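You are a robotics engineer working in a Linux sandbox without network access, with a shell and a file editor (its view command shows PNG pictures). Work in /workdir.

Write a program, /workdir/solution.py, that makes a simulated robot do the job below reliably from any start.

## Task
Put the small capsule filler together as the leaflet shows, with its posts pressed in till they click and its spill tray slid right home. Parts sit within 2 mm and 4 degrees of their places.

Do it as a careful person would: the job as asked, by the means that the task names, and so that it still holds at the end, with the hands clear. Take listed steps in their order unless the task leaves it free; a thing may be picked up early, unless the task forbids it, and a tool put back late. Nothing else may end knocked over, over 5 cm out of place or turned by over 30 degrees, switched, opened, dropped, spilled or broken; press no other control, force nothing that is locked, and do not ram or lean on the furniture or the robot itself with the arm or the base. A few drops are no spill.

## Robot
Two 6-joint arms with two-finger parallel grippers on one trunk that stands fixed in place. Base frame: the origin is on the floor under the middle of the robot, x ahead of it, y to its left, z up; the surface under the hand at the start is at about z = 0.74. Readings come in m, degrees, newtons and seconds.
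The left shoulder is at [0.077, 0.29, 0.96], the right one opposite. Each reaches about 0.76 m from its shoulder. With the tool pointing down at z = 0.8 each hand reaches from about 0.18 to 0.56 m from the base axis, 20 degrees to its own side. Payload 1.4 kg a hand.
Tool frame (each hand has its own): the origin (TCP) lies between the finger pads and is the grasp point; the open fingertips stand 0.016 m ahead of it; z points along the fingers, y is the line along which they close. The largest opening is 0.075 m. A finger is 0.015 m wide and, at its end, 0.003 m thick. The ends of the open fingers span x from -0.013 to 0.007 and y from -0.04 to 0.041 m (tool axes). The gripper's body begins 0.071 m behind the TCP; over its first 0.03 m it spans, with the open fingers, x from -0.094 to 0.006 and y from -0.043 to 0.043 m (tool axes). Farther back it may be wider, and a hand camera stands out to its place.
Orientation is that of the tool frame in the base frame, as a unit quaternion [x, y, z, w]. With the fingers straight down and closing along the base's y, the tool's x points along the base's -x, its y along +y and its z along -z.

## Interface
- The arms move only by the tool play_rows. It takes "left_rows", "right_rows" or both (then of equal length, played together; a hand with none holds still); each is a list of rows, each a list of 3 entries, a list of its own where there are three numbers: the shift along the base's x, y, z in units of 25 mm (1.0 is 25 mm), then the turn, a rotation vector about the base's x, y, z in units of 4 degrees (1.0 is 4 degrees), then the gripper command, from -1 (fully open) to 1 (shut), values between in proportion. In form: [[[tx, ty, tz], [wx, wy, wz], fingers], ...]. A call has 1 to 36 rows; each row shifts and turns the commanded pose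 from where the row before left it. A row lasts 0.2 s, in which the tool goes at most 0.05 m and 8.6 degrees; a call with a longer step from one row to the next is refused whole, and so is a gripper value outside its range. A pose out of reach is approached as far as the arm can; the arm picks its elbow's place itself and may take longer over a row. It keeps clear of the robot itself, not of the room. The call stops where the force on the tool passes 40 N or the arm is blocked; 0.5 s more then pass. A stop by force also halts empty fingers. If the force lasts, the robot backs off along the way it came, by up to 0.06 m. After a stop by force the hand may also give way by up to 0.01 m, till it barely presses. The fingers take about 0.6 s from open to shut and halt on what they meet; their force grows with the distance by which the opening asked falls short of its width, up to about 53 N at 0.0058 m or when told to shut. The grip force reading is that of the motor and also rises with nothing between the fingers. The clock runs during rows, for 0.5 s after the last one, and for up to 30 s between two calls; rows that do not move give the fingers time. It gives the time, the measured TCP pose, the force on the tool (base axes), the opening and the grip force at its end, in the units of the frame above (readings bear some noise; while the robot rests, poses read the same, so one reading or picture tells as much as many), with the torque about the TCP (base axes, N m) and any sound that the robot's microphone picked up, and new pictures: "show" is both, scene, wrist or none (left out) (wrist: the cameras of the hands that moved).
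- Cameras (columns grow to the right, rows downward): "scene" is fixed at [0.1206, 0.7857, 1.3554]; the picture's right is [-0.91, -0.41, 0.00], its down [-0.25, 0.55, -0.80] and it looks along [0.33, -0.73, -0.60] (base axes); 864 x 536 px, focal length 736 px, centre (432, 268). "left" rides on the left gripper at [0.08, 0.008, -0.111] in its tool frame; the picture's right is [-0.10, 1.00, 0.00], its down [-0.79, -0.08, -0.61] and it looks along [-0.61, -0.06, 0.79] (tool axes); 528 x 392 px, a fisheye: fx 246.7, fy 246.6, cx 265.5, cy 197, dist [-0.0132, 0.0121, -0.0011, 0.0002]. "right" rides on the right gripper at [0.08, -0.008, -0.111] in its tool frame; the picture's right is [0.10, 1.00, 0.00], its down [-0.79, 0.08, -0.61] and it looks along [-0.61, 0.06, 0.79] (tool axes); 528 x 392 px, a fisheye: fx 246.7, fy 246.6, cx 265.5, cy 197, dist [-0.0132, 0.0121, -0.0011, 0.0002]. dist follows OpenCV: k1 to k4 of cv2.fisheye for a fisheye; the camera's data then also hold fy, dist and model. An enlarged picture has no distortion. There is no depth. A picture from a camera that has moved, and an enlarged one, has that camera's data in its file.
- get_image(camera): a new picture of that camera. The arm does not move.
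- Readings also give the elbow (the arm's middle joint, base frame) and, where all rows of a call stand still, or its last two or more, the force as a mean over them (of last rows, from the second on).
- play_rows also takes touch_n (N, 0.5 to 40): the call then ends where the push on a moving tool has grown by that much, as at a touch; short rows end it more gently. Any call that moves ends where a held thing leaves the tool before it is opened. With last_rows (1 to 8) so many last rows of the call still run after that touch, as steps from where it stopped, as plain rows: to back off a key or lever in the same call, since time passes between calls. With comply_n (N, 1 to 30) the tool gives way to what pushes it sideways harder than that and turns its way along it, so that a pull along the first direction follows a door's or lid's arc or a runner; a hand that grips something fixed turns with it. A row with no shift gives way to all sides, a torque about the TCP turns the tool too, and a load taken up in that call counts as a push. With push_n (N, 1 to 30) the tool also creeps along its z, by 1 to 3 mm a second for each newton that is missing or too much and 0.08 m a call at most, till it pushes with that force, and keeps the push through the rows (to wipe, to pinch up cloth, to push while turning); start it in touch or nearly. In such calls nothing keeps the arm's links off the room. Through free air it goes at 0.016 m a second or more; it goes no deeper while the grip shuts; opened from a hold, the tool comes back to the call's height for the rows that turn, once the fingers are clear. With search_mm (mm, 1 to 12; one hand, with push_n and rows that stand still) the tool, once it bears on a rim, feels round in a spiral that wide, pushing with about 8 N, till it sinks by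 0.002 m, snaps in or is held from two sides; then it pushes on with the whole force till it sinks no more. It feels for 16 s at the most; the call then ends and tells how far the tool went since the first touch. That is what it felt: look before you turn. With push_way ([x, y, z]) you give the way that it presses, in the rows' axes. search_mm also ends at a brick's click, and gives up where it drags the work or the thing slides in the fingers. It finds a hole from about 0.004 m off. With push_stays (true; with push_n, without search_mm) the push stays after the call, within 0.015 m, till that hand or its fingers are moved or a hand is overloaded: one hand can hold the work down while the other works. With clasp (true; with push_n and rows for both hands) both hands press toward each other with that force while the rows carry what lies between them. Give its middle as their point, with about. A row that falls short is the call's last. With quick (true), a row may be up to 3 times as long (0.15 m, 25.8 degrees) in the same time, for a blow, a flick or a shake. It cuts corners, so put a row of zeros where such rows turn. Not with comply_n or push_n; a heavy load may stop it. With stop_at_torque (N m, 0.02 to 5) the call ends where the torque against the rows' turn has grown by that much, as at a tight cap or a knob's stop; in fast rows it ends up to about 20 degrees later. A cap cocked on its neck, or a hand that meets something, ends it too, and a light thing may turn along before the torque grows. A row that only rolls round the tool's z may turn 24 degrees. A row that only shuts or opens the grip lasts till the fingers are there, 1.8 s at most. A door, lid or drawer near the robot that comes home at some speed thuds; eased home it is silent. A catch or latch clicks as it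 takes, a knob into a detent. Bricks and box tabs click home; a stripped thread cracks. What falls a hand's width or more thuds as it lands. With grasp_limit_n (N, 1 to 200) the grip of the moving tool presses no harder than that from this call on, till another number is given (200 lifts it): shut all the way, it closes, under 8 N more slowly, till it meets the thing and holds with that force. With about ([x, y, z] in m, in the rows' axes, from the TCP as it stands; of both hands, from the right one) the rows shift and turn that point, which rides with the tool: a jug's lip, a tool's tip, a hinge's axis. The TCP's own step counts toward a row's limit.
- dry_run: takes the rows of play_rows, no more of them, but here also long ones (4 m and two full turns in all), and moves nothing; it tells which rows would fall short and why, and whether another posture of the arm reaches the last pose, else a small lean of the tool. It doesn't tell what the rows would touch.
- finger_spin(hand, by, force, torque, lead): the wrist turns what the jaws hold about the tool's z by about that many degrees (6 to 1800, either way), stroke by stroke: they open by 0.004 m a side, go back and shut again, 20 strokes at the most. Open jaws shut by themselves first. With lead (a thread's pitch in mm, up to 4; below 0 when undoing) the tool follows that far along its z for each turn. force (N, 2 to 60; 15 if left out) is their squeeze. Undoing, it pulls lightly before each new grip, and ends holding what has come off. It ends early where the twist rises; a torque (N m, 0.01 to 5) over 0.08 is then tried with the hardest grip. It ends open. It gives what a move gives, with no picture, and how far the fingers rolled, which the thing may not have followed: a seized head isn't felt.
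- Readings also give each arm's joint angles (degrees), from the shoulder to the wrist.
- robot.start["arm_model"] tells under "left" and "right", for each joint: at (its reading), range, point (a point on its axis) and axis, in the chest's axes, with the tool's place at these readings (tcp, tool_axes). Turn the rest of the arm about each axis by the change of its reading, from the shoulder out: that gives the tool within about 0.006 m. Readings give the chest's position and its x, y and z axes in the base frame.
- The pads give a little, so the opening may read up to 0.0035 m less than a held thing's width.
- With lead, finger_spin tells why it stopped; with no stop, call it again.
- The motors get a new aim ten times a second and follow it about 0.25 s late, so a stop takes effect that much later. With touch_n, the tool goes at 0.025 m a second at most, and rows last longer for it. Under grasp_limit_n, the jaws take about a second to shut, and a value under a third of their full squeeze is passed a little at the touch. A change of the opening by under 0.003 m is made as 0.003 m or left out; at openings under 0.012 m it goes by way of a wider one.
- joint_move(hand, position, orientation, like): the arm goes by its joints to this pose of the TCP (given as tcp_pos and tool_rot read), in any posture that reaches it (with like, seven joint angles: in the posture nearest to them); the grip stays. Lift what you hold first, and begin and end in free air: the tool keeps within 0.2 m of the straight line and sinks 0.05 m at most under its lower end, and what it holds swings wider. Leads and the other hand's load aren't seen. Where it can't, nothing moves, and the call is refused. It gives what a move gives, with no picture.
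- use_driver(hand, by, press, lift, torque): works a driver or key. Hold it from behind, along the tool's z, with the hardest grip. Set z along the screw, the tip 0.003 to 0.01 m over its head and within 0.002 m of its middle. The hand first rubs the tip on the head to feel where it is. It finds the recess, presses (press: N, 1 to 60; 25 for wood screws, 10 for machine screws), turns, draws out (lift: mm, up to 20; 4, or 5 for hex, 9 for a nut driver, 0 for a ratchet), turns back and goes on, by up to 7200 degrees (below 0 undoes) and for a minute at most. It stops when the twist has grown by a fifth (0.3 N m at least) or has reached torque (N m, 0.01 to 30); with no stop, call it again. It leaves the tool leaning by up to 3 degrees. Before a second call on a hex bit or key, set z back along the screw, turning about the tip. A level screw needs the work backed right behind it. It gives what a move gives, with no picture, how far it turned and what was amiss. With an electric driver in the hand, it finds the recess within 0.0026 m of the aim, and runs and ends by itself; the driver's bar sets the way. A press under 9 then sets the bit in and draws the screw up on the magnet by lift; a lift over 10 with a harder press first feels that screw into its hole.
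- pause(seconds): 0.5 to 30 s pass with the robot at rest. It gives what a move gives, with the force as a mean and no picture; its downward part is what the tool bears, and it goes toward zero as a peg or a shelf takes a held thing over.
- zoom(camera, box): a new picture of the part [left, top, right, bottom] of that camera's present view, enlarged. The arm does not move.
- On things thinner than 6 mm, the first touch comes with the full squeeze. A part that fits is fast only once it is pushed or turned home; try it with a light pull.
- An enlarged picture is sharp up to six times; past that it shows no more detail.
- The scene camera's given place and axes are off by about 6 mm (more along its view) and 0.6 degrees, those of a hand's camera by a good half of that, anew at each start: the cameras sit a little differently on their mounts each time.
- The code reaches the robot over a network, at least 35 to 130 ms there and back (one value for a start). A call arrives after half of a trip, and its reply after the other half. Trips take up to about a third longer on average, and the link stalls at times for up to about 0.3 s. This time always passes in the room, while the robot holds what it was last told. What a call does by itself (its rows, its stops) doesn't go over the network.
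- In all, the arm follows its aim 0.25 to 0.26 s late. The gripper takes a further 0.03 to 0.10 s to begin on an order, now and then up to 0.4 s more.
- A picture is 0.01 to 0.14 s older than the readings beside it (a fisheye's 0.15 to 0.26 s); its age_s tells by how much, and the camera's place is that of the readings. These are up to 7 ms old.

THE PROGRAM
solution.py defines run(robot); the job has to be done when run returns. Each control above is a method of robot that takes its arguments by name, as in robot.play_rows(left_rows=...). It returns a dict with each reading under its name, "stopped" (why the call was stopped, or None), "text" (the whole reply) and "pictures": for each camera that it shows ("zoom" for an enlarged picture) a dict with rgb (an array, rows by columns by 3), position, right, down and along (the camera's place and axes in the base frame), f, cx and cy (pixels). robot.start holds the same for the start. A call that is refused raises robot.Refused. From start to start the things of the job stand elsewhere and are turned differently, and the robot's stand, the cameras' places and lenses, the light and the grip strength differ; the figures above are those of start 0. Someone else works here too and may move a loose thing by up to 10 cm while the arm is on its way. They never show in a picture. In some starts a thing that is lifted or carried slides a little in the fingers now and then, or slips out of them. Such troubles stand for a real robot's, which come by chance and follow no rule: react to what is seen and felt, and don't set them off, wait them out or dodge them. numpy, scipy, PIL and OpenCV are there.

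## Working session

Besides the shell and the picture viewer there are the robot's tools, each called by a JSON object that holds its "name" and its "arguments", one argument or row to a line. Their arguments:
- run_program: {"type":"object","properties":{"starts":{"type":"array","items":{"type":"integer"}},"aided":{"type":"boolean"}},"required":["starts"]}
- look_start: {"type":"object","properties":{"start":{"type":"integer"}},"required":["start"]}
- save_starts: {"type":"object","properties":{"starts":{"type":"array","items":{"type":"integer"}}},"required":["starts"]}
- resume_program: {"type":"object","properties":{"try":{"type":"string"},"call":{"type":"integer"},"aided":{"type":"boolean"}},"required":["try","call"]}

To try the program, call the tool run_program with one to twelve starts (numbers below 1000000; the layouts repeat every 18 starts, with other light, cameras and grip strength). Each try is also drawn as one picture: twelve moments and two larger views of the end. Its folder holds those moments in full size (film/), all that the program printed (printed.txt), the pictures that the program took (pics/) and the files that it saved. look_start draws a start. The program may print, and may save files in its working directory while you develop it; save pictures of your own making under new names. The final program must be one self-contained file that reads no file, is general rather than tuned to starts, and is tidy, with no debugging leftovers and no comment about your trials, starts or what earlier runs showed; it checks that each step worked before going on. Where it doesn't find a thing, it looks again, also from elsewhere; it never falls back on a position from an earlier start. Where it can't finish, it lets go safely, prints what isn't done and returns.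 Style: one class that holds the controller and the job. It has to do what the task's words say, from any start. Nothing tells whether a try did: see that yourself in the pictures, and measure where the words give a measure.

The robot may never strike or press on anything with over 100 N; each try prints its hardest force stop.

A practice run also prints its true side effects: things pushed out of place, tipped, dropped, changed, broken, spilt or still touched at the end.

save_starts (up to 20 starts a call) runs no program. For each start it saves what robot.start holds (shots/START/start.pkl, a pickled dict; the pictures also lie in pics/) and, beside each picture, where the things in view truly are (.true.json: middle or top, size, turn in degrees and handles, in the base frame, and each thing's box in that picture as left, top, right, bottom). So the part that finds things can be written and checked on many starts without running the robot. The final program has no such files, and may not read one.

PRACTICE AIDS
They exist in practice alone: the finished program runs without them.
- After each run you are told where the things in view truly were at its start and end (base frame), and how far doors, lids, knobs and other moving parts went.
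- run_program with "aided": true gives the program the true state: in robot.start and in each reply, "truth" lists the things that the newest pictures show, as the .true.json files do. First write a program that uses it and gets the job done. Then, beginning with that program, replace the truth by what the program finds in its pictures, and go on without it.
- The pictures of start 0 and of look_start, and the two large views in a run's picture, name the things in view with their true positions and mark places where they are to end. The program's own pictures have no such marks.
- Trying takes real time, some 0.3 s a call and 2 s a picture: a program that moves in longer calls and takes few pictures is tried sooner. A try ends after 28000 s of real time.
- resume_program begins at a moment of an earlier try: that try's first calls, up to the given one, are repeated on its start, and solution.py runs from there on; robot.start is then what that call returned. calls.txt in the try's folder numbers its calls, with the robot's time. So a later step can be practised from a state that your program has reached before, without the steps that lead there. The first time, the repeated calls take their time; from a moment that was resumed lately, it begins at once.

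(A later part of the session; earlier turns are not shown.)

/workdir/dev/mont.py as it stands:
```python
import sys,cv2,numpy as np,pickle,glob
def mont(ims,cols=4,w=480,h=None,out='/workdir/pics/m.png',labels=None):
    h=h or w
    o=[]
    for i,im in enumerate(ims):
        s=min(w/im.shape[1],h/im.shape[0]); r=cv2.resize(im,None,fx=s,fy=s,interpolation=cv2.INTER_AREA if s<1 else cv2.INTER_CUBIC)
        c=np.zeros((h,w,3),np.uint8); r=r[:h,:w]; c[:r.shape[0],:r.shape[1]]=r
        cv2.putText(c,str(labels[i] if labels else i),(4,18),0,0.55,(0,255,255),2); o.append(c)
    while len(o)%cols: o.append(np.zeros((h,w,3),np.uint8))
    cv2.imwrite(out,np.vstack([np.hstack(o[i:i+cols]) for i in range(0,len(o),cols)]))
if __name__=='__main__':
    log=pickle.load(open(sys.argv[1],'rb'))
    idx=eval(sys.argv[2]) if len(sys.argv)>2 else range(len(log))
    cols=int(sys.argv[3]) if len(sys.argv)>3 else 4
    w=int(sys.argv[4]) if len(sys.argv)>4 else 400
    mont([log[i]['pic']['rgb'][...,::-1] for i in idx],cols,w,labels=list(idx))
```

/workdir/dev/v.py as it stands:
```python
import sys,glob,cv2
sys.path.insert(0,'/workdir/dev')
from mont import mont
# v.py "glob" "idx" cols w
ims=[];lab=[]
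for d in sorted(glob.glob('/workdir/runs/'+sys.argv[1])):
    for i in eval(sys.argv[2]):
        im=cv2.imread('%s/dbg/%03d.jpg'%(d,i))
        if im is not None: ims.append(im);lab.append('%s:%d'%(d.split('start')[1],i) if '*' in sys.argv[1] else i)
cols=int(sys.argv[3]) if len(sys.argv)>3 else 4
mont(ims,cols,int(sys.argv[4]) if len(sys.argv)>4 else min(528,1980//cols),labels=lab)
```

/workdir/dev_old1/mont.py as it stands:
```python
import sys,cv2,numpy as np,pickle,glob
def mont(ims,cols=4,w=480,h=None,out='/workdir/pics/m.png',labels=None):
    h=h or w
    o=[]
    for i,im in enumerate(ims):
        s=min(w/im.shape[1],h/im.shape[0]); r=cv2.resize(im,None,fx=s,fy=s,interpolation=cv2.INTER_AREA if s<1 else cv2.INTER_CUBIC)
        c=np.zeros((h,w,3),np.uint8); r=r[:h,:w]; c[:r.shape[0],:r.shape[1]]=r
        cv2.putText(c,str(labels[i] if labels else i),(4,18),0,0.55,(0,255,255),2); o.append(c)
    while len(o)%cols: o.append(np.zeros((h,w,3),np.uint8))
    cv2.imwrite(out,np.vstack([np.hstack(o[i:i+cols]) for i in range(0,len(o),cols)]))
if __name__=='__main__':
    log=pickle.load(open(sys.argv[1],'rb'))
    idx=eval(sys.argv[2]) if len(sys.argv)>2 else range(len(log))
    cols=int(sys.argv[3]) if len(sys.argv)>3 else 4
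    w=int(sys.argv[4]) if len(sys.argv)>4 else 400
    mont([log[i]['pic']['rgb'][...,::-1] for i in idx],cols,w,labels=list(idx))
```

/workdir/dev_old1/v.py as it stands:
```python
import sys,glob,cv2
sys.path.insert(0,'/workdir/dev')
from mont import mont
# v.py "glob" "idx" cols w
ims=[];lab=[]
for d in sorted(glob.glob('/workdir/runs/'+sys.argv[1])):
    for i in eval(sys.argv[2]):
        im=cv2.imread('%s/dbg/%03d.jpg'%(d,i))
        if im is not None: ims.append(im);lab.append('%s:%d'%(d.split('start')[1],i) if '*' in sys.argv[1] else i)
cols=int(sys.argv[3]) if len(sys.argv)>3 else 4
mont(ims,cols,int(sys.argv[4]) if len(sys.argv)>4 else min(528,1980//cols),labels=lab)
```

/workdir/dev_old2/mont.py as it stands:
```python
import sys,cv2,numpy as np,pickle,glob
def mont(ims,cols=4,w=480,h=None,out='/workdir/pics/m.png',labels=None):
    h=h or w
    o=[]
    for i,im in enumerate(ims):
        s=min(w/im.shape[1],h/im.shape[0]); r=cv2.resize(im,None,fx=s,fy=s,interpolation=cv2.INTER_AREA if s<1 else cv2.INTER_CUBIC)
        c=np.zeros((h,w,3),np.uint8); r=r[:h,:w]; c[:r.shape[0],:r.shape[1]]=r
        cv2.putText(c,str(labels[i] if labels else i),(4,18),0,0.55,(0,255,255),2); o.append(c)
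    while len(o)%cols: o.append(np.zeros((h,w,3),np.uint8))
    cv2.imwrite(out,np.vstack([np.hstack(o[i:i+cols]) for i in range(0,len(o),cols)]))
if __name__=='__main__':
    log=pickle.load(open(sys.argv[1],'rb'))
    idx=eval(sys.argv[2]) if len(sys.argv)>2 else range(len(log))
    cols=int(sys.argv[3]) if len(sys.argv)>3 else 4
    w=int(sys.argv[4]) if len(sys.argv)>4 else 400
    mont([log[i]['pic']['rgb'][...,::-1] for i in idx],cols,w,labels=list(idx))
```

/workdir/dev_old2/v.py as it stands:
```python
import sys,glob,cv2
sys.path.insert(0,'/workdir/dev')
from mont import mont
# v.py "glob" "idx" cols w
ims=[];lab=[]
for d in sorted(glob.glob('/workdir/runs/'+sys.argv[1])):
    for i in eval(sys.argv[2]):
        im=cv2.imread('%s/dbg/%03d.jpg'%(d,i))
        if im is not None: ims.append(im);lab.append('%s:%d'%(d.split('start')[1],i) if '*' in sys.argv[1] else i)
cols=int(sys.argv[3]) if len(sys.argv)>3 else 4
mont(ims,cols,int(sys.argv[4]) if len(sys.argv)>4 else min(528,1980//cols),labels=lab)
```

```bash
cd /workdir; awk '/saved step12/{f=1} f' runs/034_start10/log.txt | head -70 | cut -c1-220; python3 dev/v.py "034_start10" "[188,189,190,191,192,193,194,195,196]" 3
```

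```text
[436] saved step12
[436] cpu 132 real 956 sim 812
[436] grip tamper 0.27 0 8
[438] #187 tamper 0.24 0.22 0.19 (363.0 -352.7 739.5 yaw 65.3 tilt 7.8) 180 f702 x82..444 y3..528
[440] #188 tamper 0.71 0.71 0.71 0.71 0.48 (331.3 -364.6 742.4 yaw 65.2 tilt 2.8) 217 f475 x1..528 y-51..527
[440] grip tamper 0.25 180 8
[442] #189 tamper 0.79 0.79 0.79 (331.3 -363.7 741.0 yaw 65.2 tilt 1.2) 174 f690 x85..444 y2..529
[444] #190 tamper 0.81 0.81 0.81 (331.3 -363.1 741.1 yaw 65.4 tilt 0.9) 151 f765 x95..432 y3..527
[445] trim 0 [-1.78  0.51]
[446] trim 1 [-1.01 -0.07]
[447] at grip [-2.05  0.77 -0.94  0.15  0.37  0.23]
[448] gap 12.3 13
[450] #191 held tamper 0.82 (323.9 -371.6 760.9 yaw 66.1 tilt 1.5) 112 f649 x74..454 y2..529
[450] in hand [-2.83  0.09  0.36 -0.29  0.2  -0.45] 12.3
[450] bring 0.25
[453] slid? 0.57 0.75 [-1.35  0.12  0.74 -0.29 -8.6   0.24]
[453] #192 held tamper 0.75 (348.8 28.5 823.3 yaw -132.4 tilt 6.8) 117 f667 x73..455 y2..529
[453] in hand [-1.35  0.12  0.74 -0.29 -8.6   0.24] 12.3
[454] #193 assembly 0.03 (366.3 17.7 741.0 yaw -128.4 tilt 0.2) 635 f433 x81..444 y6..529
[455] #194 assembly 0.07 (331.9 67.4 741.7 yaw -131.2 tilt 0.6) 974 f414 x39..490 y-56..531
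[456] #195 assembly 0.23 (318.9 97.1 741.0 yaw -175.9 tilt 1.3) 1191 f153 x-42..477 y-369..378
[456] TROUBLE the base is not where it stood
[458] #196 held tamper 0.69 (349.9 31.4 838.5 yaw -131.5 tilt 6.9) 117 f666 x86..443 y3..528
[458] in hand [ 0.24 -0.09 -0.36  0.06  0.24  0.  ] 12.3
[458] bring 0.55
[460] #197 held tamper 0.74 (350.3 26.2 829.6 yaw -130.3 tilt 1.2) 111 f654 x87..440 y3..528
[460] in hand [-0.    0.03  0.18  0.03  0.54 -0.07] 12.3
[461] #198 assembly 0.05 (337.4 26.5 738.8 yaw -134.8 tilt 0.4) 625 f453 x93..432 y4..529
[462] #199 assembly 0.10 (360.3 64.1 741.1 yaw -135.7 tilt 1.0) 538 f403 x70..456 y-22..531
[463] #200 assembly 0.17 (303.9 98.9 739.3 yaw -172.9 tilt 1.9) 1373 f261 x-68..601 y-413..494
[463] TROUBLE the base is not where it stood
[470] #201 assembly 0.04 (359.3 14.6 740.4 yaw -129.0 tilt 0.5) 490 f535 x75..456 y-116..527
[471] #202 assembly 0.23 (310.6 94.2 743.5 yaw -173.8 tilt 0.6) 985 f220 x-60..588 y-609..436
[473] #203 assembly 0.04 (354.2 13.2 739.6 yaw -129.0 tilt 0.2) 891 f538 x-6..537 y-88..528
[474] #204 assembly 0.26 (313.9 100.1 740.6 yaw -174.2 tilt 1.6) 885 f235 x-58..590 y-520..449
[476] #205 assembly 0.08 (342.1 34.4 738.5 yaw -136.7 tilt 0.6) 792 f518 x11..511 y-106..528
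[477] #206 assembly 0.18 (312.8 86.4 739.6 yaw -179.9 tilt 0.8) 948 f266 x-71..590 y-729..469
[477] grip tamper 0.21 180 8
[479] #207 tamper 0.62 0.62 0.62 (396.1 -288.7 740.2 yaw 150.5 tilt 3.4) 174 f699 x83..444 y4..529
[481] #208 tamper 0.63 0.62 0.62 (396.4 -288.5 739.3 yaw 150.5 tilt 3.0) 137 f778 x95..434 y4..527
[482] trim 0 [-1.64  0.39]
[483] trim 1 [-2.05  1.04]
[484] trim 2 [0.44 1.18]
[484] at grip [ 1.1   1.25  1.16  0.05 -0.1   0.09]
[485] gap 11.9 13
[487] #209 held tamper 0.83 (400.9 -287.3 761.4 yaw 150.5 tilt 1.1) 117 f663 x77..452 y1..528
[487] in hand [ 0.53  0.2   2.28 -0.57 -1.47  0.06] 11.9
[487] bring 0.19
[489] #210 held tamper 0.74 (350.4 26.8 827.3 yaw -131.3 tilt 1.6) 117 f669 x80..448 y2..530
[489] in hand [-0.21 -0.08  0.38  0.09  0.6   0.11] 11.9
[490] #211 assembly 0.07 (333.7 39.8 740.5 yaw -125.4 tilt 0.5) 817 f439 x89..439 y2..529
[491] #212 assembly 0.07 (328.1 55.9 740.3 yaw -133.5 tilt 1.1) 994 f419 x48..480 y-67..531
[492] #213 assembly 0.20 (303.9 100.0 743.1 yaw -173.9 tilt 1.0) 1358 f209 x-57..584 y-445..457
[492] TROUBLE the base is not where it stood
[494] #214 held tamper 0.75 (352.2 27.9 833.5 yaw -131.4 tilt 1.4) 117 f669 x80..448 y3..529
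[494] in hand [ 0.01 -0.02 -0.02  0.18  0.09 -0.03] 11.9
[494] bring 0.15
[496] #215 held tamper 0.74 (352.1 29.1 829.3 yaw -131.1 tilt 0.2) 117 f669 x79..447 y3..528
[496] in hand [ 0.    0.01 -0.05  0.01  0.08 -0.03] 11.9
[497] #216 assembly 0.05 (346.6 29.7 739.2 yaw -126.4 tilt 0.6) 770 f447 x82..446 y-22..528
[498] #217 assembly 0.10 (366.6 71.7 741.6 yaw -129.0 tilt 0.6) 564 f426 x40..491 y-96..530
[499] #218 assembly 0.27 (305.3 124.5 733.9 yaw -175.8 tilt 3.3) 1550 f160 x-43..480 y-377..388
[499] TROUBLE the base is not where it stood
[506] #219 assembly 0.05 (341.5 35.3 740.2 yaw -125.5 tilt 0.2) 597 f530 x77..453 y-102..528
[507] #220 assembly 0.21 (307.4 97.2 743.0 yaw -172.7 tilt 1.0) 1030 f226 x-62..589 y-603..438
[509] #221 assembly 0.04 (355.8 15.3 739.2 yaw -127.5 tilt 0.4) 898 f534 x-3..535 y-83..528
[510] #222 assembly 0.27 (308.8 94.0 740.7 yaw -174.4 tilt 1.6) 866 f239 x-59..593 y-526..452
[512] #223 assembly 0.08 (348.8 23.6 738.0 yaw -141.3 tilt 0.4) 802 f516 x11..512 y-105..528
[513] #224 assembly 0.14 (311.4 99.6 740.7 yaw -176.0 tilt 0.9) 1021 f263 x-72..587 y-733..469
[513] grip tamper 0.21 180 8
```

View /workdir/pics/m.png

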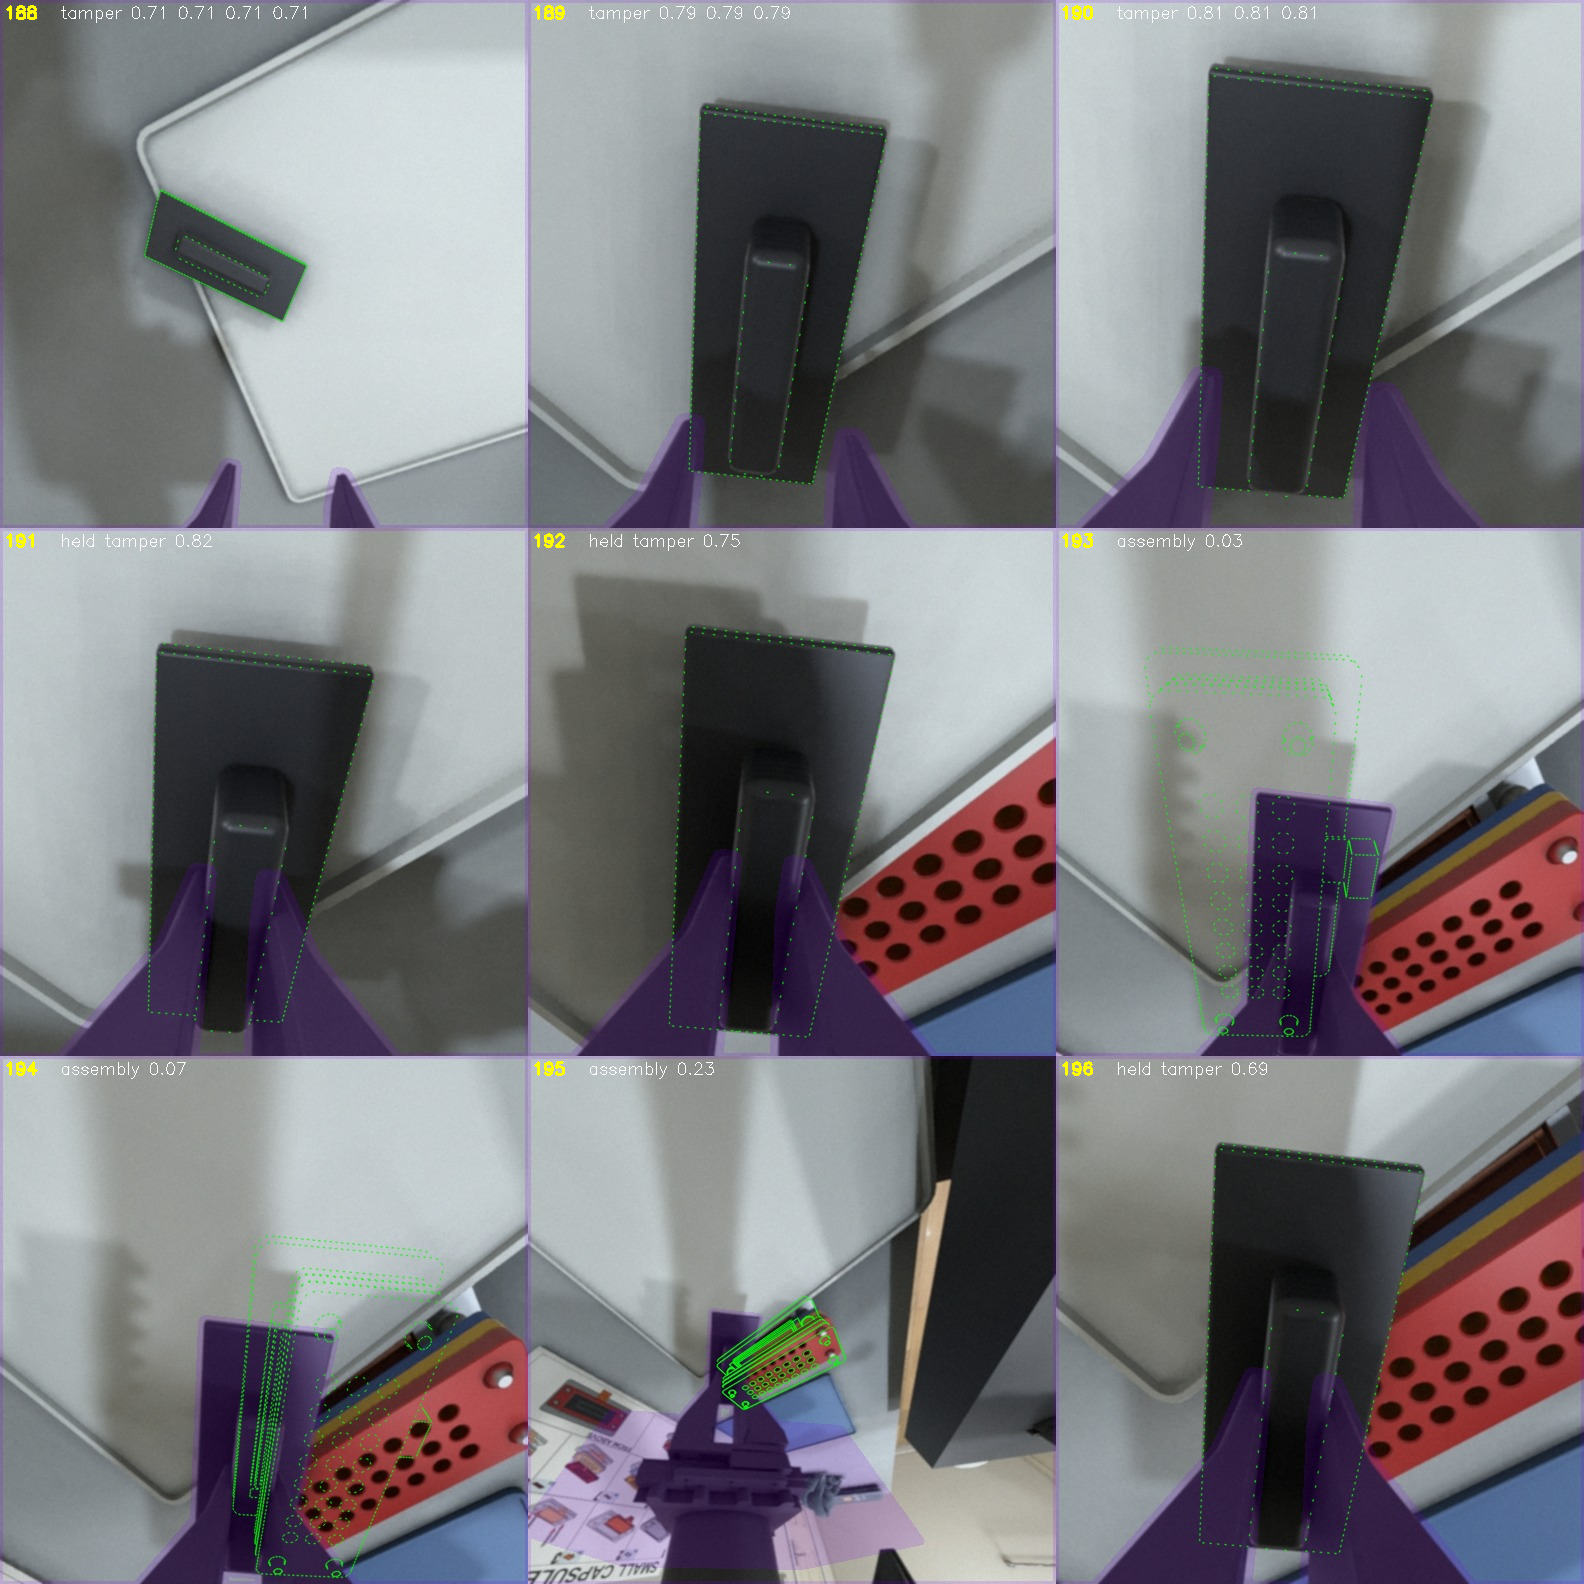

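```bash
cd /workdir; for d in runs/034_start* runs/029_start* runs/027_start*; do echo "== $d"; awk '/ grip /{g=$0; getline; while ($0 !~ /#/) getline; print g, "|", $0}' $d/log.txt | awk '{for(i=1;i<=NF;i++) if ($i ~ /^0\.[0-9][0-9]$/ && seen) {if ($i<0.4) print; break} else if ($i=="|") seen=1; seen=0}' | cut -c1-150 | head -5; done; ls runs/034_start10; tail -5 runs/034_start10/printed.txt
```

```text
== runs/034_start0
== runs/034_start10
[436] grip tamper 0.27 0 8 | [438] #187 tamper 0.24 0.22 0.19 (363.0 -352.7 739.5 yaw 65.3 tilt 7.8) 180 f702 x82..444 y3..528
== runs/034_start14
== runs/034_start15
[242] at grip [ 0.53  0.26  0.22  0.2  -0.15  0.1 ] | [245] #108 held spacer 0.18 (586.2 78.7 765.8 yaw -22.8 tilt 0.5) 63 f1668 x0..532 y35..496
== runs/034_start5
== runs/034_start6
== runs/034_start7
[392] grip lying spacer 10.27 180 15 | [394] #191 lying spacer 0.23 0.20 0.14 (468.0 -402.4 764.1 yaw 84.0 tilt 89.8) 107 f1723 x4..528 y19..521
[412] grip lying spacer 10.61 180 15 | [414] #210 lying spacer 0.14 0.13 0.11 (421.9 -464.1 762.8 yaw 117.5 tilt 84.5) 113 f1663 x1..529 y18..514
[416] grip lying spacer 9.98 180 15 | [418] #213 lying spacer 0.13 0.13 0.12 (430.5 -465.7 770.0 yaw 102.2 tilt 83.0) 113 f1668 x2..527 y23..508
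[430] grip lying spacer 10.19 180 15 | [432] #226 lying spacer 0.13 0.10 0.10 (422.9 -474.0 762.5 yaw 89.3 tilt 82.1) 112 f1711 x0..533 y23..511
[440] grip lying spacer 9.88 180 15 | [442] #235 lying spacer 0.12 0.10 0.09 (405.7 -460.2 772.4 yaw 114.8 tilt 83.3) 111 f1654 x6..528 y23..514
== runs/034_start8
== runs/029_start10
[496] grip lying spacer 4.88 180 -32 | [498] #303 lying spacer 0.35 0.32 0.26 (382.6 96.3 751.0 yaw 50.1 tilt 89.1) 85 f1688 x30..505 y2..528
[560] grip lying spacer 4.92 180 -32 | [562] #362 lying spacer 0.33 0.33 0.32 (388.4 90.7 751.2 yaw 50.3 tilt 89.2) 84 f1668 x27..499 y7..529
== runs/029_start11
== runs/029_start16
== runs/029_start17
== runs/029_start3
== runs/029_start9
== runs/027_start1
== runs/027_start2
calls.txt
dbg
film
film.png
log.txt
pics
printed.txt
solution.py
step0.state
step1.state
step10.state
step11.state
step12.state
step2.state
step3.state
step4.state
step5.state
step6.state
step7.state
step8.state
step9.state
survey.state
FAILED the tamper could not be fitted
```

```bash
cd /workdir; awk '$0 ~ /^\[(3[89][0-9]|4[0-9][0-9]|5[0-4][0-9])\]/' runs/034_start7/log.txt | grep -vE "trim|in hand|adjusted" | cut -c1-150 | head -120
```

```text
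[382] #181 spacer 0.28 0.21 0.19 0.11 0.10 (511.9 -235.6 754.2 yaw 0.5 tilt 5.8) 107 f501 x-8..537 y-58..529
[382] #182 lying spacer 0.17 0.14 0.10 0.10 0.08 (591.3 -161.5 750.6 yaw 104.1 tilt 89.9) 93 f501 x-8..537 y-58..529
[385] #183 spacer 0.12 0.09 0.08 0.08 0.08 (180.8 469.1 745.0 yaw -0.0 tilt 0.3) 106 f485 x3..527 y-56..527
[385] #184 lying spacer 0.10 0.07 0.07 0.06 0.05 (189.0 494.9 751.0 yaw -97.1 tilt 89.8) 111 f485 x3..527 y-56..527
[388] #185 spacer 0.38 0.26 0.20 0.20 0.14 (268.2 -222.7 751.9 yaw 1.6 tilt 7.8) 106 f483 x3..524 y-54..527
[388] #186 lying spacer 0.38 0.38 0.21 0.20 0.19 (308.9 -198.7 762.5 yaw 119.6 tilt 81.3) 109 f483 x3..524 y-54..527
[390] #187 spacer 0.22 0.22 0.20 0.13 0.10 (514.3 -247.7 756.2 yaw 0.5 tilt 5.2) 107 f489 x3..529 y-63..529
[390] #188 lying spacer 0.58 0.54 0.54 0.19 0.19 (463.2 -396.2 760.7 yaw 87.1 tilt 71.8) 79 f489 x3..529 y-63..529
[392] #189 spacer 0.22 0.20 0.19 0.19 (466.4 -404.6 756.3 yaw -0.1 tilt 0.2) 84 f897 x25..509 y7..530
[392] #190 lying spacer 0.59 0.58 0.56 0.47 (454.9 -396.8 763.8 yaw 85.4 tilt 89.9) 96 f897 x25..509 y7..530
[392] relay inf [inf, np.float64(10.265017343402493)]
[392] grip lying spacer 10.27 180 15
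[394] #191 lying spacer 0.23 0.20 0.14 (468.0 -402.4 764.1 yaw 84.0 tilt 89.8) 107 f1723 x4..528 y19..521
[396] #192 spacer 0.09 0.08 0.08 0.07 (465.1 -401.4 757.1 yaw 0.1 tilt 0.2) 82 f878 x25..506 y4..527
[396] #193 lying spacer 0.31 0.30 0.27 0.24 (450.0 -395.2 763.7 yaw 89.1 tilt 89.6) 89 f878 x25..506 y4..527
[398] #194 spacer 0.22 0.22 0.18 0.17 0.13 (479.5 -403.6 744.4 yaw -0.0 tilt 0.1) 60 f482 x2..527 y-58..528
[398] #195 lying spacer 0.59 0.50 0.50 0.44 0.43 (463.2 -398.1 751.5 yaw 86.6 tilt 89.6) 86 f482 x2..527 y-58..528
[400] #196 spacer 0.27 0.20 0.20 0.20 0.19 (468.5 -406.1 743.9 yaw -0.1 tilt 0.3) 74 f481 x8..522 y-43..528
[400] #197 lying spacer 0.62 0.61 0.59 0.58 0.55 (464.7 -399.0 751.2 yaw 86.4 tilt 89.8) 82 f481 x8..522 y-43..528
[402] #198 spacer 0.33 0.25 0.24 0.18 0.16 (618.7 -335.0 743.0 yaw 0.0 tilt 0.2) 86 f504 x-11..542 y-69..528
[402] #199 lying spacer 0.35 0.31 0.30 0.28 0.27 (615.8 -329.6 750.1 yaw -96.9 tilt 90.0) 82 f504 x-11..542 y-69..528
[404] #200 spacer 0.27 0.22 0.19 0.18 0.18 (389.7 -477.0 753.7 yaw 0.0 tilt 3.3) 90 f507 x-13..543 y-79..527
[404] #201 lying spacer 0.33 0.32 0.31 0.29 0.29 (467.9 -401.2 751.2 yaw -93.7 tilt 90.0) 42 f507 x-13..543 y-79..527
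[406] #202 spacer 0.11 0.11 0.09 0.09 0.08 (433.6 -271.8 744.2 yaw -0.0 tilt 0.1) 102 f485 x5..523 y-49..528
[406] #203 lying spacer 0.29 0.27 0.26 0.24 0.23 (471.5 -396.5 751.3 yaw 90.0 tilt 89.9) 49 f485 x5..523 y-49..528
[408] #204 spacer 0.44 0.38 0.15 0.14 0.13 (399.2 -472.4 743.8 yaw -0.0 tilt 0.2) 48 f488 x0..530 y-68..527
[408] #205 lying spacer 0.52 0.52 0.48 0.33 0.25 (417.8 -477.2 750.5 yaw 107.2 tilt 89.3) 110 f488 x0..530 y-68..527
[410] #206 spacer 0.13 0.13 0.12 0.11 (386.1 -493.9 744.0 yaw 0.2 tilt 0.3) 106 f890 x21..510 y9..531
[410] #207 lying spacer 0.40 0.39 0.20 0.18 (390.1 -482.6 759.8 yaw 86.6 tilt 80.9) 109 f890 x21..510 y9..531
[412] #208 spacer 0.42 0.21 0.17 0.12 (400.3 -472.6 754.6 yaw 5.1 tilt 3.8) 59 f883 x22..511 y8..528
[412] #209 lying spacer 0.55 0.52 0.52 0.23 (417.2 -472.7 761.6 yaw 108.2 tilt 84.1) 109 f883 x22..511 y8..528
[412] relay inf [inf, np.float64(10.61347989309869)]
[412] grip lying spacer 10.61 180 15
[414] #210 lying spacer 0.14 0.13 0.11 (421.9 -464.1 762.8 yaw 117.5 tilt 84.5) 113 f1663 x1..529 y18..514
[416] #211 spacer 0.23 0.22 0.10 0.07 (396.1 -491.6 763.3 yaw 3.2 tilt 7.1) 104 f899 x16..512 y3..530
[416] #212 lying spacer 0.56 0.52 0.35 0.27 (417.8 -471.3 771.1 yaw 108.4 tilt 83.2) 108 f899 x16..512 y3..530
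[416] relay inf [inf, np.float64(9.980393247015453)]
[416] grip lying spacer 9.98 180 15
[418] #213 lying spacer 0.13 0.13 0.12 (430.5 -465.7 770.0 yaw 102.2 tilt 83.0) 113 f1668 x2..527 y23..508
[420] #214 spacer 0.22 0.12 0.09 0.08 (400.0 -490.3 770.4 yaw -2.6 tilt 7.9) 106 f887 x20..510 y9..529
[420] #215 lying spacer 0.34 0.34 0.27 0.26 (427.6 -467.3 777.0 yaw 108.5 tilt 86.3) 109 f887 x20..510 y9..529
[422] #216 spacer 0.25 0.21 0.21 0.21 0.20 (410.2 -481.9 744.5 yaw -0.0 tilt 0.1) 91 f486 x3..528 y-56..527
[422] #217 lying spacer 0.45 0.33 0.27 0.24 0.22 (361.5 -485.3 761.5 yaw 86.9 tilt 82.2) 110 f486 x3..528 y-56..527
[424] #218 spacer 0.19 0.19 0.05 0.04 (336.8 -493.8 767.5 yaw 0.7 tilt 4.9) 104 f878 x23..507 y7..528
[424] #219 lying spacer 0.47 0.44 0.43 0.30 (395.1 -485.9 770.8 yaw 86.5 tilt 86.6) 94 f878 x23..507 y7..528
[426] #220 spacer 0.24 0.22 0.22 0.22 0.21 (389.4 -491.8 743.9 yaw -0.0 tilt 0.0) 107 f483 x6..522 y-41..528
[426] #221 lying spacer 0.36 0.35 0.34 0.24 0.24 (406.1 -486.7 750.2 yaw -120.4 tilt 89.7) 109 f483 x6..522 y-41..528
[428] #222 spacer 0.47 0.33 0.31 0.21 0.13 (400.0 -474.3 753.8 yaw 0.8 tilt 6.0) 70 f507 x-12..542 y-68..528
[428] #223 lying spacer 0.48 0.48 0.48 0.46 0.46 (418.4 -478.2 749.5 yaw 106.1 tilt 89.9) 109 f507 x-12..542 y-68..528
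[430] #224 spacer 0.21 0.14 0.11 0.10 (407.7 -491.2 754.6 yaw -2.4 tilt 6.9) 106 f876 x22..510 y4..528
[430] #225 lying spacer 0.55 0.55 0.38 0.17 (417.3 -489.4 761.4 yaw 86.8 tilt 82.0) 109 f876 x22..510 y4..528
[430] relay inf [inf, np.float64(10.187624941541905)]
[430] grip lying spacer 10.19 180 15
[432] #226 lying spacer 0.13 0.10 0.10 (422.9 -474.0 762.5 yaw 89.3 tilt 82.1) 112 f1711 x0..533 y23..511
[434] #227 spacer 0.43 0.18 0.17 0.14 (399.6 -474.1 767.2 yaw 3.3 tilt 5.2) 70 f891 x19..513 y6..528
[434] #228 lying spacer 0.40 0.39 0.34 0.33 (397.6 -486.0 772.9 yaw 86.7 tilt 87.6) 109 f891 x19..513 y6..528
[436] #229 spacer 0.19 0.16 0.15 0.15 0.13 (454.1 -495.8 742.8 yaw -0.4 tilt 0.5) 107 f485 x2..529 y-54..528
[436] #230 lying spacer 0.36 0.34 0.33 0.29 0.28 (431.2 -471.2 749.9 yaw 108.0 tilt 89.1) 110 f485 x2..529 y-54..528
[438] #231 spacer 0.23 0.16 0.15 0.14 0.12 (254.6 -477.6 753.1 yaw -0.8 tilt 5.1) 106 f488 x0..528 y-66..527
[438] #232 lying spacer 0.58 0.53 0.53 0.38 0.38 (412.8 -475.7 760.3 yaw 108.2 tilt 79.3) 109 f488 x0..528 y-66..527
[440] #233 spacer 0.11 0.11 0.11 0.07 (376.1 -493.8 756.0 yaw 0.0 tilt 0.2) 105 f886 x19..514 y7..530
[440] #234 lying spacer 0.56 0.55 0.28 0.25 (416.4 -471.1 773.3 yaw 108.5 tilt 83.2) 109 f886 x19..514 y7..530
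[440] relay inf [inf, np.float64(9.882775372841184)]
[440] grip lying spacer 9.88 180 15
[442] #235 lying spacer 0.12 0.10 0.09 (405.7 -460.2 772.4 yaw 114.8 tilt 83.3) 111 f1654 x6..528 y23..514
[444] #236 spacer 0.12 0.11 0.11 0.08 (397.4 -488.9 761.4 yaw 0.1 tilt 0.3) 106 f904 x17..514 y3..529
[444] #237 lying spacer 0.55 0.37 0.35 0.28 (406.9 -473.7 777.0 yaw 108.2 tilt 82.6) 109 f904 x17..514 y3..529
[444] relay inf [inf, np.float64(9.840053615828841)]
[444] grip lying spacer 9.84 180 15
[446] #238 lying spacer 0.15 0.14 0.12 (403.7 -463.6 776.2 yaw 101.7 tilt 82.4) 112 f1657 x4..528 y23..513
[448] #239 spacer 0.13 0.12 0.11 0.10 (382.5 -488.5 760.2 yaw -0.1 tilt 0.2) 105 f900 x18..514 y7..530
[448] #240 lying spacer 0.38 0.37 0.34 0.28 (417.2 -470.8 775.5 yaw 107.6 tilt 86.1) 109 f900 x18..514 y7..530
[450] #241 spacer 0.25 0.24 0.23 0.22 0.21 (470.1 -499.2 743.8 yaw 0.0 tilt 0.1) 107 f493 x0..530 y-61..529
[450] #242 lying spacer 0.40 0.37 0.37 0.36 0.33 (492.7 -496.3 749.8 yaw 71.1 tilt 89.8) 118 f493 x0..530 y-61..529
[452] #243 spacer 0.20 0.20 0.18 0.14 0.13 (380.3 -493.7 743.1 yaw 0.0 tilt 0.1) 107 f486 x3..526 y-56..528
[452] #244 lying spacer 0.42 0.37 0.35 0.33 0.25 (360.4 -483.9 758.0 yaw 86.2 tilt 82.7) 109 f486 x3..526 y-56..528
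[454] #245 spacer 0.12 0.12 0.12 0.11 0.11 (452.2 -401.9 744.7 yaw 0.0 tilt 0.1) 86 f484 x5..524 y-51..527
[454] #246 lying spacer 0.40 0.40 0.37 0.36 0.35 (463.3 -396.5 751.7 yaw 91.2 tilt 89.9) 62 f484 x5..524 y-51..527
[456] #247 spacer 0.38 0.31 0.28 0.23 0.21 (400.6 -473.6 743.6 yaw -0.3 tilt 0.2) 58 f504 x-9..538 y-55..529
[456] #248 lying spacer 0.48 0.48 0.46 0.46 0.41 (433.5 -473.6 752.5 yaw 111.4 tilt 89.7) 112 f504 x-9..538 y-55..529
[458] #249 spacer 0.17 0.17 0.13 0.13 0.10 (386.5 -488.7 744.4 yaw 0.0 tilt 0.2) 100 f506 x-13..544 y-79..527
[458] #250 lying spacer 0.17 0.15 0.15 0.14 0.14 (321.6 -634.0 752.1 yaw 129.4 tilt 89.9) 110 f506 x-13..544 y-79..527
[460] #251 spacer 0.17 0.16 0.15 0.14 0.11 (309.6 -391.4 744.6 yaw 0.1 tilt 0.2) 80 f485 x3..524 y-52..528
[460] #252 lying spacer 0.29 0.27 0.26 0.26 0.26 (310.7 -387.8 751.4 yaw 88.3 tilt 89.8) 80 f485 x3..524 y-52..528
[462] #253 spacer 0.38 0.37 0.30 0.24 0.24 (329.6 -87.0 767.4 yaw 3.5 tilt 5.4) 107 f485 x3..524 y-53..527
[462] #254 lying spacer 0.53 0.37 0.36 0.35 0.25 (377.9 -122.0 773.2 yaw 122.0 tilt 84.3) 110 f485 x3..524 y-53..527
[464] #255 spacer 0.24 0.23 0.22 0.20 (367.8 -140.6 760.3 yaw 0.1 tilt 0.2) 107 f1106 x23..510 y4..530
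[464] #256 lying spacer 0.43 0.42 0.42 0.33 (366.1 -133.4 770.7 yaw -55.9 tilt 89.8) 109 f1106 x23..510 y4..530
[466] #257 spacer 0.19 0.19 0.18 0.17 0.16 (424.3 -477.6 743.8 yaw 0.0 tilt 0.2) 98 f501 x-17..546 y-87..526
[466] #258 lying spacer 0.47 0.37 0.36 0.33 0.31 (466.3 -399.5 750.9 yaw -94.2 tilt 89.9) 53 f501 x-17..546 y-87..526
[468] #259 spacer 0.28 0.26 0.23 0.23 0.23 (386.8 -491.1 755.8 yaw 0.0 tilt 2.3) 107 f492 x0..529 y-64..527
[468] #260 lying spacer 0.28 0.27 0.15 0.14 0.14 (304.3 -479.2 761.0 yaw 71.4 tilt 85.6) 109 f492 x0..529 y-64..527
[470] #261 spacer 0.19 0.18 0.12 0.11 0.11 (522.2 -240.6 744.2 yaw -0.0 tilt 0.2) 107 f481 x6..524 y-52..527
[470] #262 lying spacer 0.30 0.30 0.28 0.28 0.26 (478.1 -396.1 751.1 yaw 85.0 tilt 89.9) 44 f481 x6..524 y-52..527
[472] #263 spacer 0.34 0.24 0.20 0.19 0.18 (293.1 -195.7 743.8 yaw 0.0 tilt 0.1) 67 f490 x0..528 y-67..528
[472] #264 lying spacer 0.26 0.25 0.25 0.18 0.15 (315.2 -225.5 751.1 yaw -95.5 tilt 89.9) 39 f490 x0..528 y-67..528
[474] #265 spacer 0.21 0.20 0.13 0.13 0.11 (520.5 -233.8 744.3 yaw 0.0 tilt 0.3) 108 f503 x-8..540 y-63..527
[474] #266 lying spacer 0.17 0.16 0.16 0.15 0.15 (504.8 -212.4 749.6 yaw 85.6 tilt 89.8) 109 f503 x-8..540 y-63..527
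[476] #267 spacer 0.23 0.22 0.22 0.20 0.19 (266.7 -221.2 744.0 yaw -0.1 tilt 0.6) 107 f482 x6..523 y-48..527
[476] #268 lying spacer 0.22 0.22 0.21 0.20 0.19 (302.2 -200.9 750.8 yaw 87.3 tilt 89.7) 109 f482 x6..523 y-48..527
[478] #269 spacer 0.21 0.18 0.17 0.16 0.14 (553.1 36.7 743.4 yaw -0.0 tilt 0.1) 114 f495 x-7..539 y-36..510
[478] #270 lying spacer 0.18 0.17 0.17 0.16 0.16 (579.6 44.7 751.2 yaw -3.0 tilt 90.0) 114 f495 x-7..539 y-36..510
[481] #271 spacer 0.42 0.42 0.42 0.26 0.22 (296.2 106.6 745.6 yaw -0.1 tilt 0.3) 107 f485 x6..522 y-45..527
[481] #272 lying spacer 0.46 0.37 0.35 0.34 0.33 (301.5 104.5 760.7 yaw -171.9 tilt 83.1) 110 f485 x6..522 y-45..527
[483] #273 spacer 0.14 0.14 0.11 0.11 0.08 (553.6 132.8 743.7 yaw 0.0 tilt 0.0) 107 f507 x-15..544 y-87..524
[483] #274 lying spacer 0.20 0.20 0.19 0.19 0.19 (553.2 56.4 750.9 yaw 148.1 tilt 89.9) 89 f507 x-15..544 y-87..524
[485] #275 spacer 0.46 0.45 0.45 0.30 0.22 (295.1 106.1 744.6 yaw 0.1 tilt 0.2) 107 f484 x7..523 y-44..528
[485] #276 lying spacer 0.37 0.36 0.35 0.32 0.11 (289.4 112.9 749.4 yaw 126.9 tilt 89.8) 110 f484 x7..523 y-44..528
[487] #277 spacer 0.18 0.16 0.15 0.15 0.15 (517.6 308.7 744.2 yaw -0.0 tilt 0.0) 107 f488 x2..525 y-63..527
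[487] #278 lying spacer 0.21 0.21 0.20 0.20 0.19 (546.9 307.3 751.7 yaw -146.4 tilt 89.9) 109 f488 x2..525 y-63..527
[489] #279 spacer 0.33 0.23 0.19 0.16 0.15 (416.0 298.5 744.2 yaw -0.0 tilt 0.1) 46 f486 x2..526 y-62..527
[489] #280 lying spacer 0.10 0.09 0.09 0.09 0.08 (202.8 216.2 750.8 yaw 3.1 tilt 89.9) 109 f486 x2..526 y-62..527
[491] #281 spacer 0.10 0.08 0.07 0.06 0.05 (577.7 501.6 744.1 yaw -0.0 tilt 0.0) 49 f504 x-15..543 y-83..525
[491] #282 lying spacer 0.09 0.09 0.08 0.08 0.06 (569.9 507.0 751.2 yaw -73.5 tilt 90.0) 87 f504 x-15..543 y-83..525
[493] #283 spacer 0.10 0.10 0.09 0.09 0.08 (180.5 468.8 744.9 yaw -0.0 tilt 0.2) 106 f486 x3..526 y-57..528
[493] #284 lying spacer 0.17 0.09 0.07 0.05 0.04 (359.8 511.4 751.0 yaw -57.3 tilt 89.9) 96 f486 x3..526 y-57..528
[493] TROUBLE the spacer was not found
[496] #285 spacer 0.37 0.30 0.30 0.28 0.21 (405.0 -486.4 754.7 yaw -0.7 tilt 3.7) 107 f486 x0..527 y-64..529
[496] #286 lying spacer 0.47 0.47 0.41 0.41 0.39 (447.0 -469.3 753.0 yaw -72.6 tilt 89.9) 96 f486 x0..527 y-64..529
[498] #287 spacer 0.15 0.06 0.05 0.04 (427.4 -491.9 743.9 yaw -0.3 tilt 0.2) 104 f853 x30..502 y7..530
```

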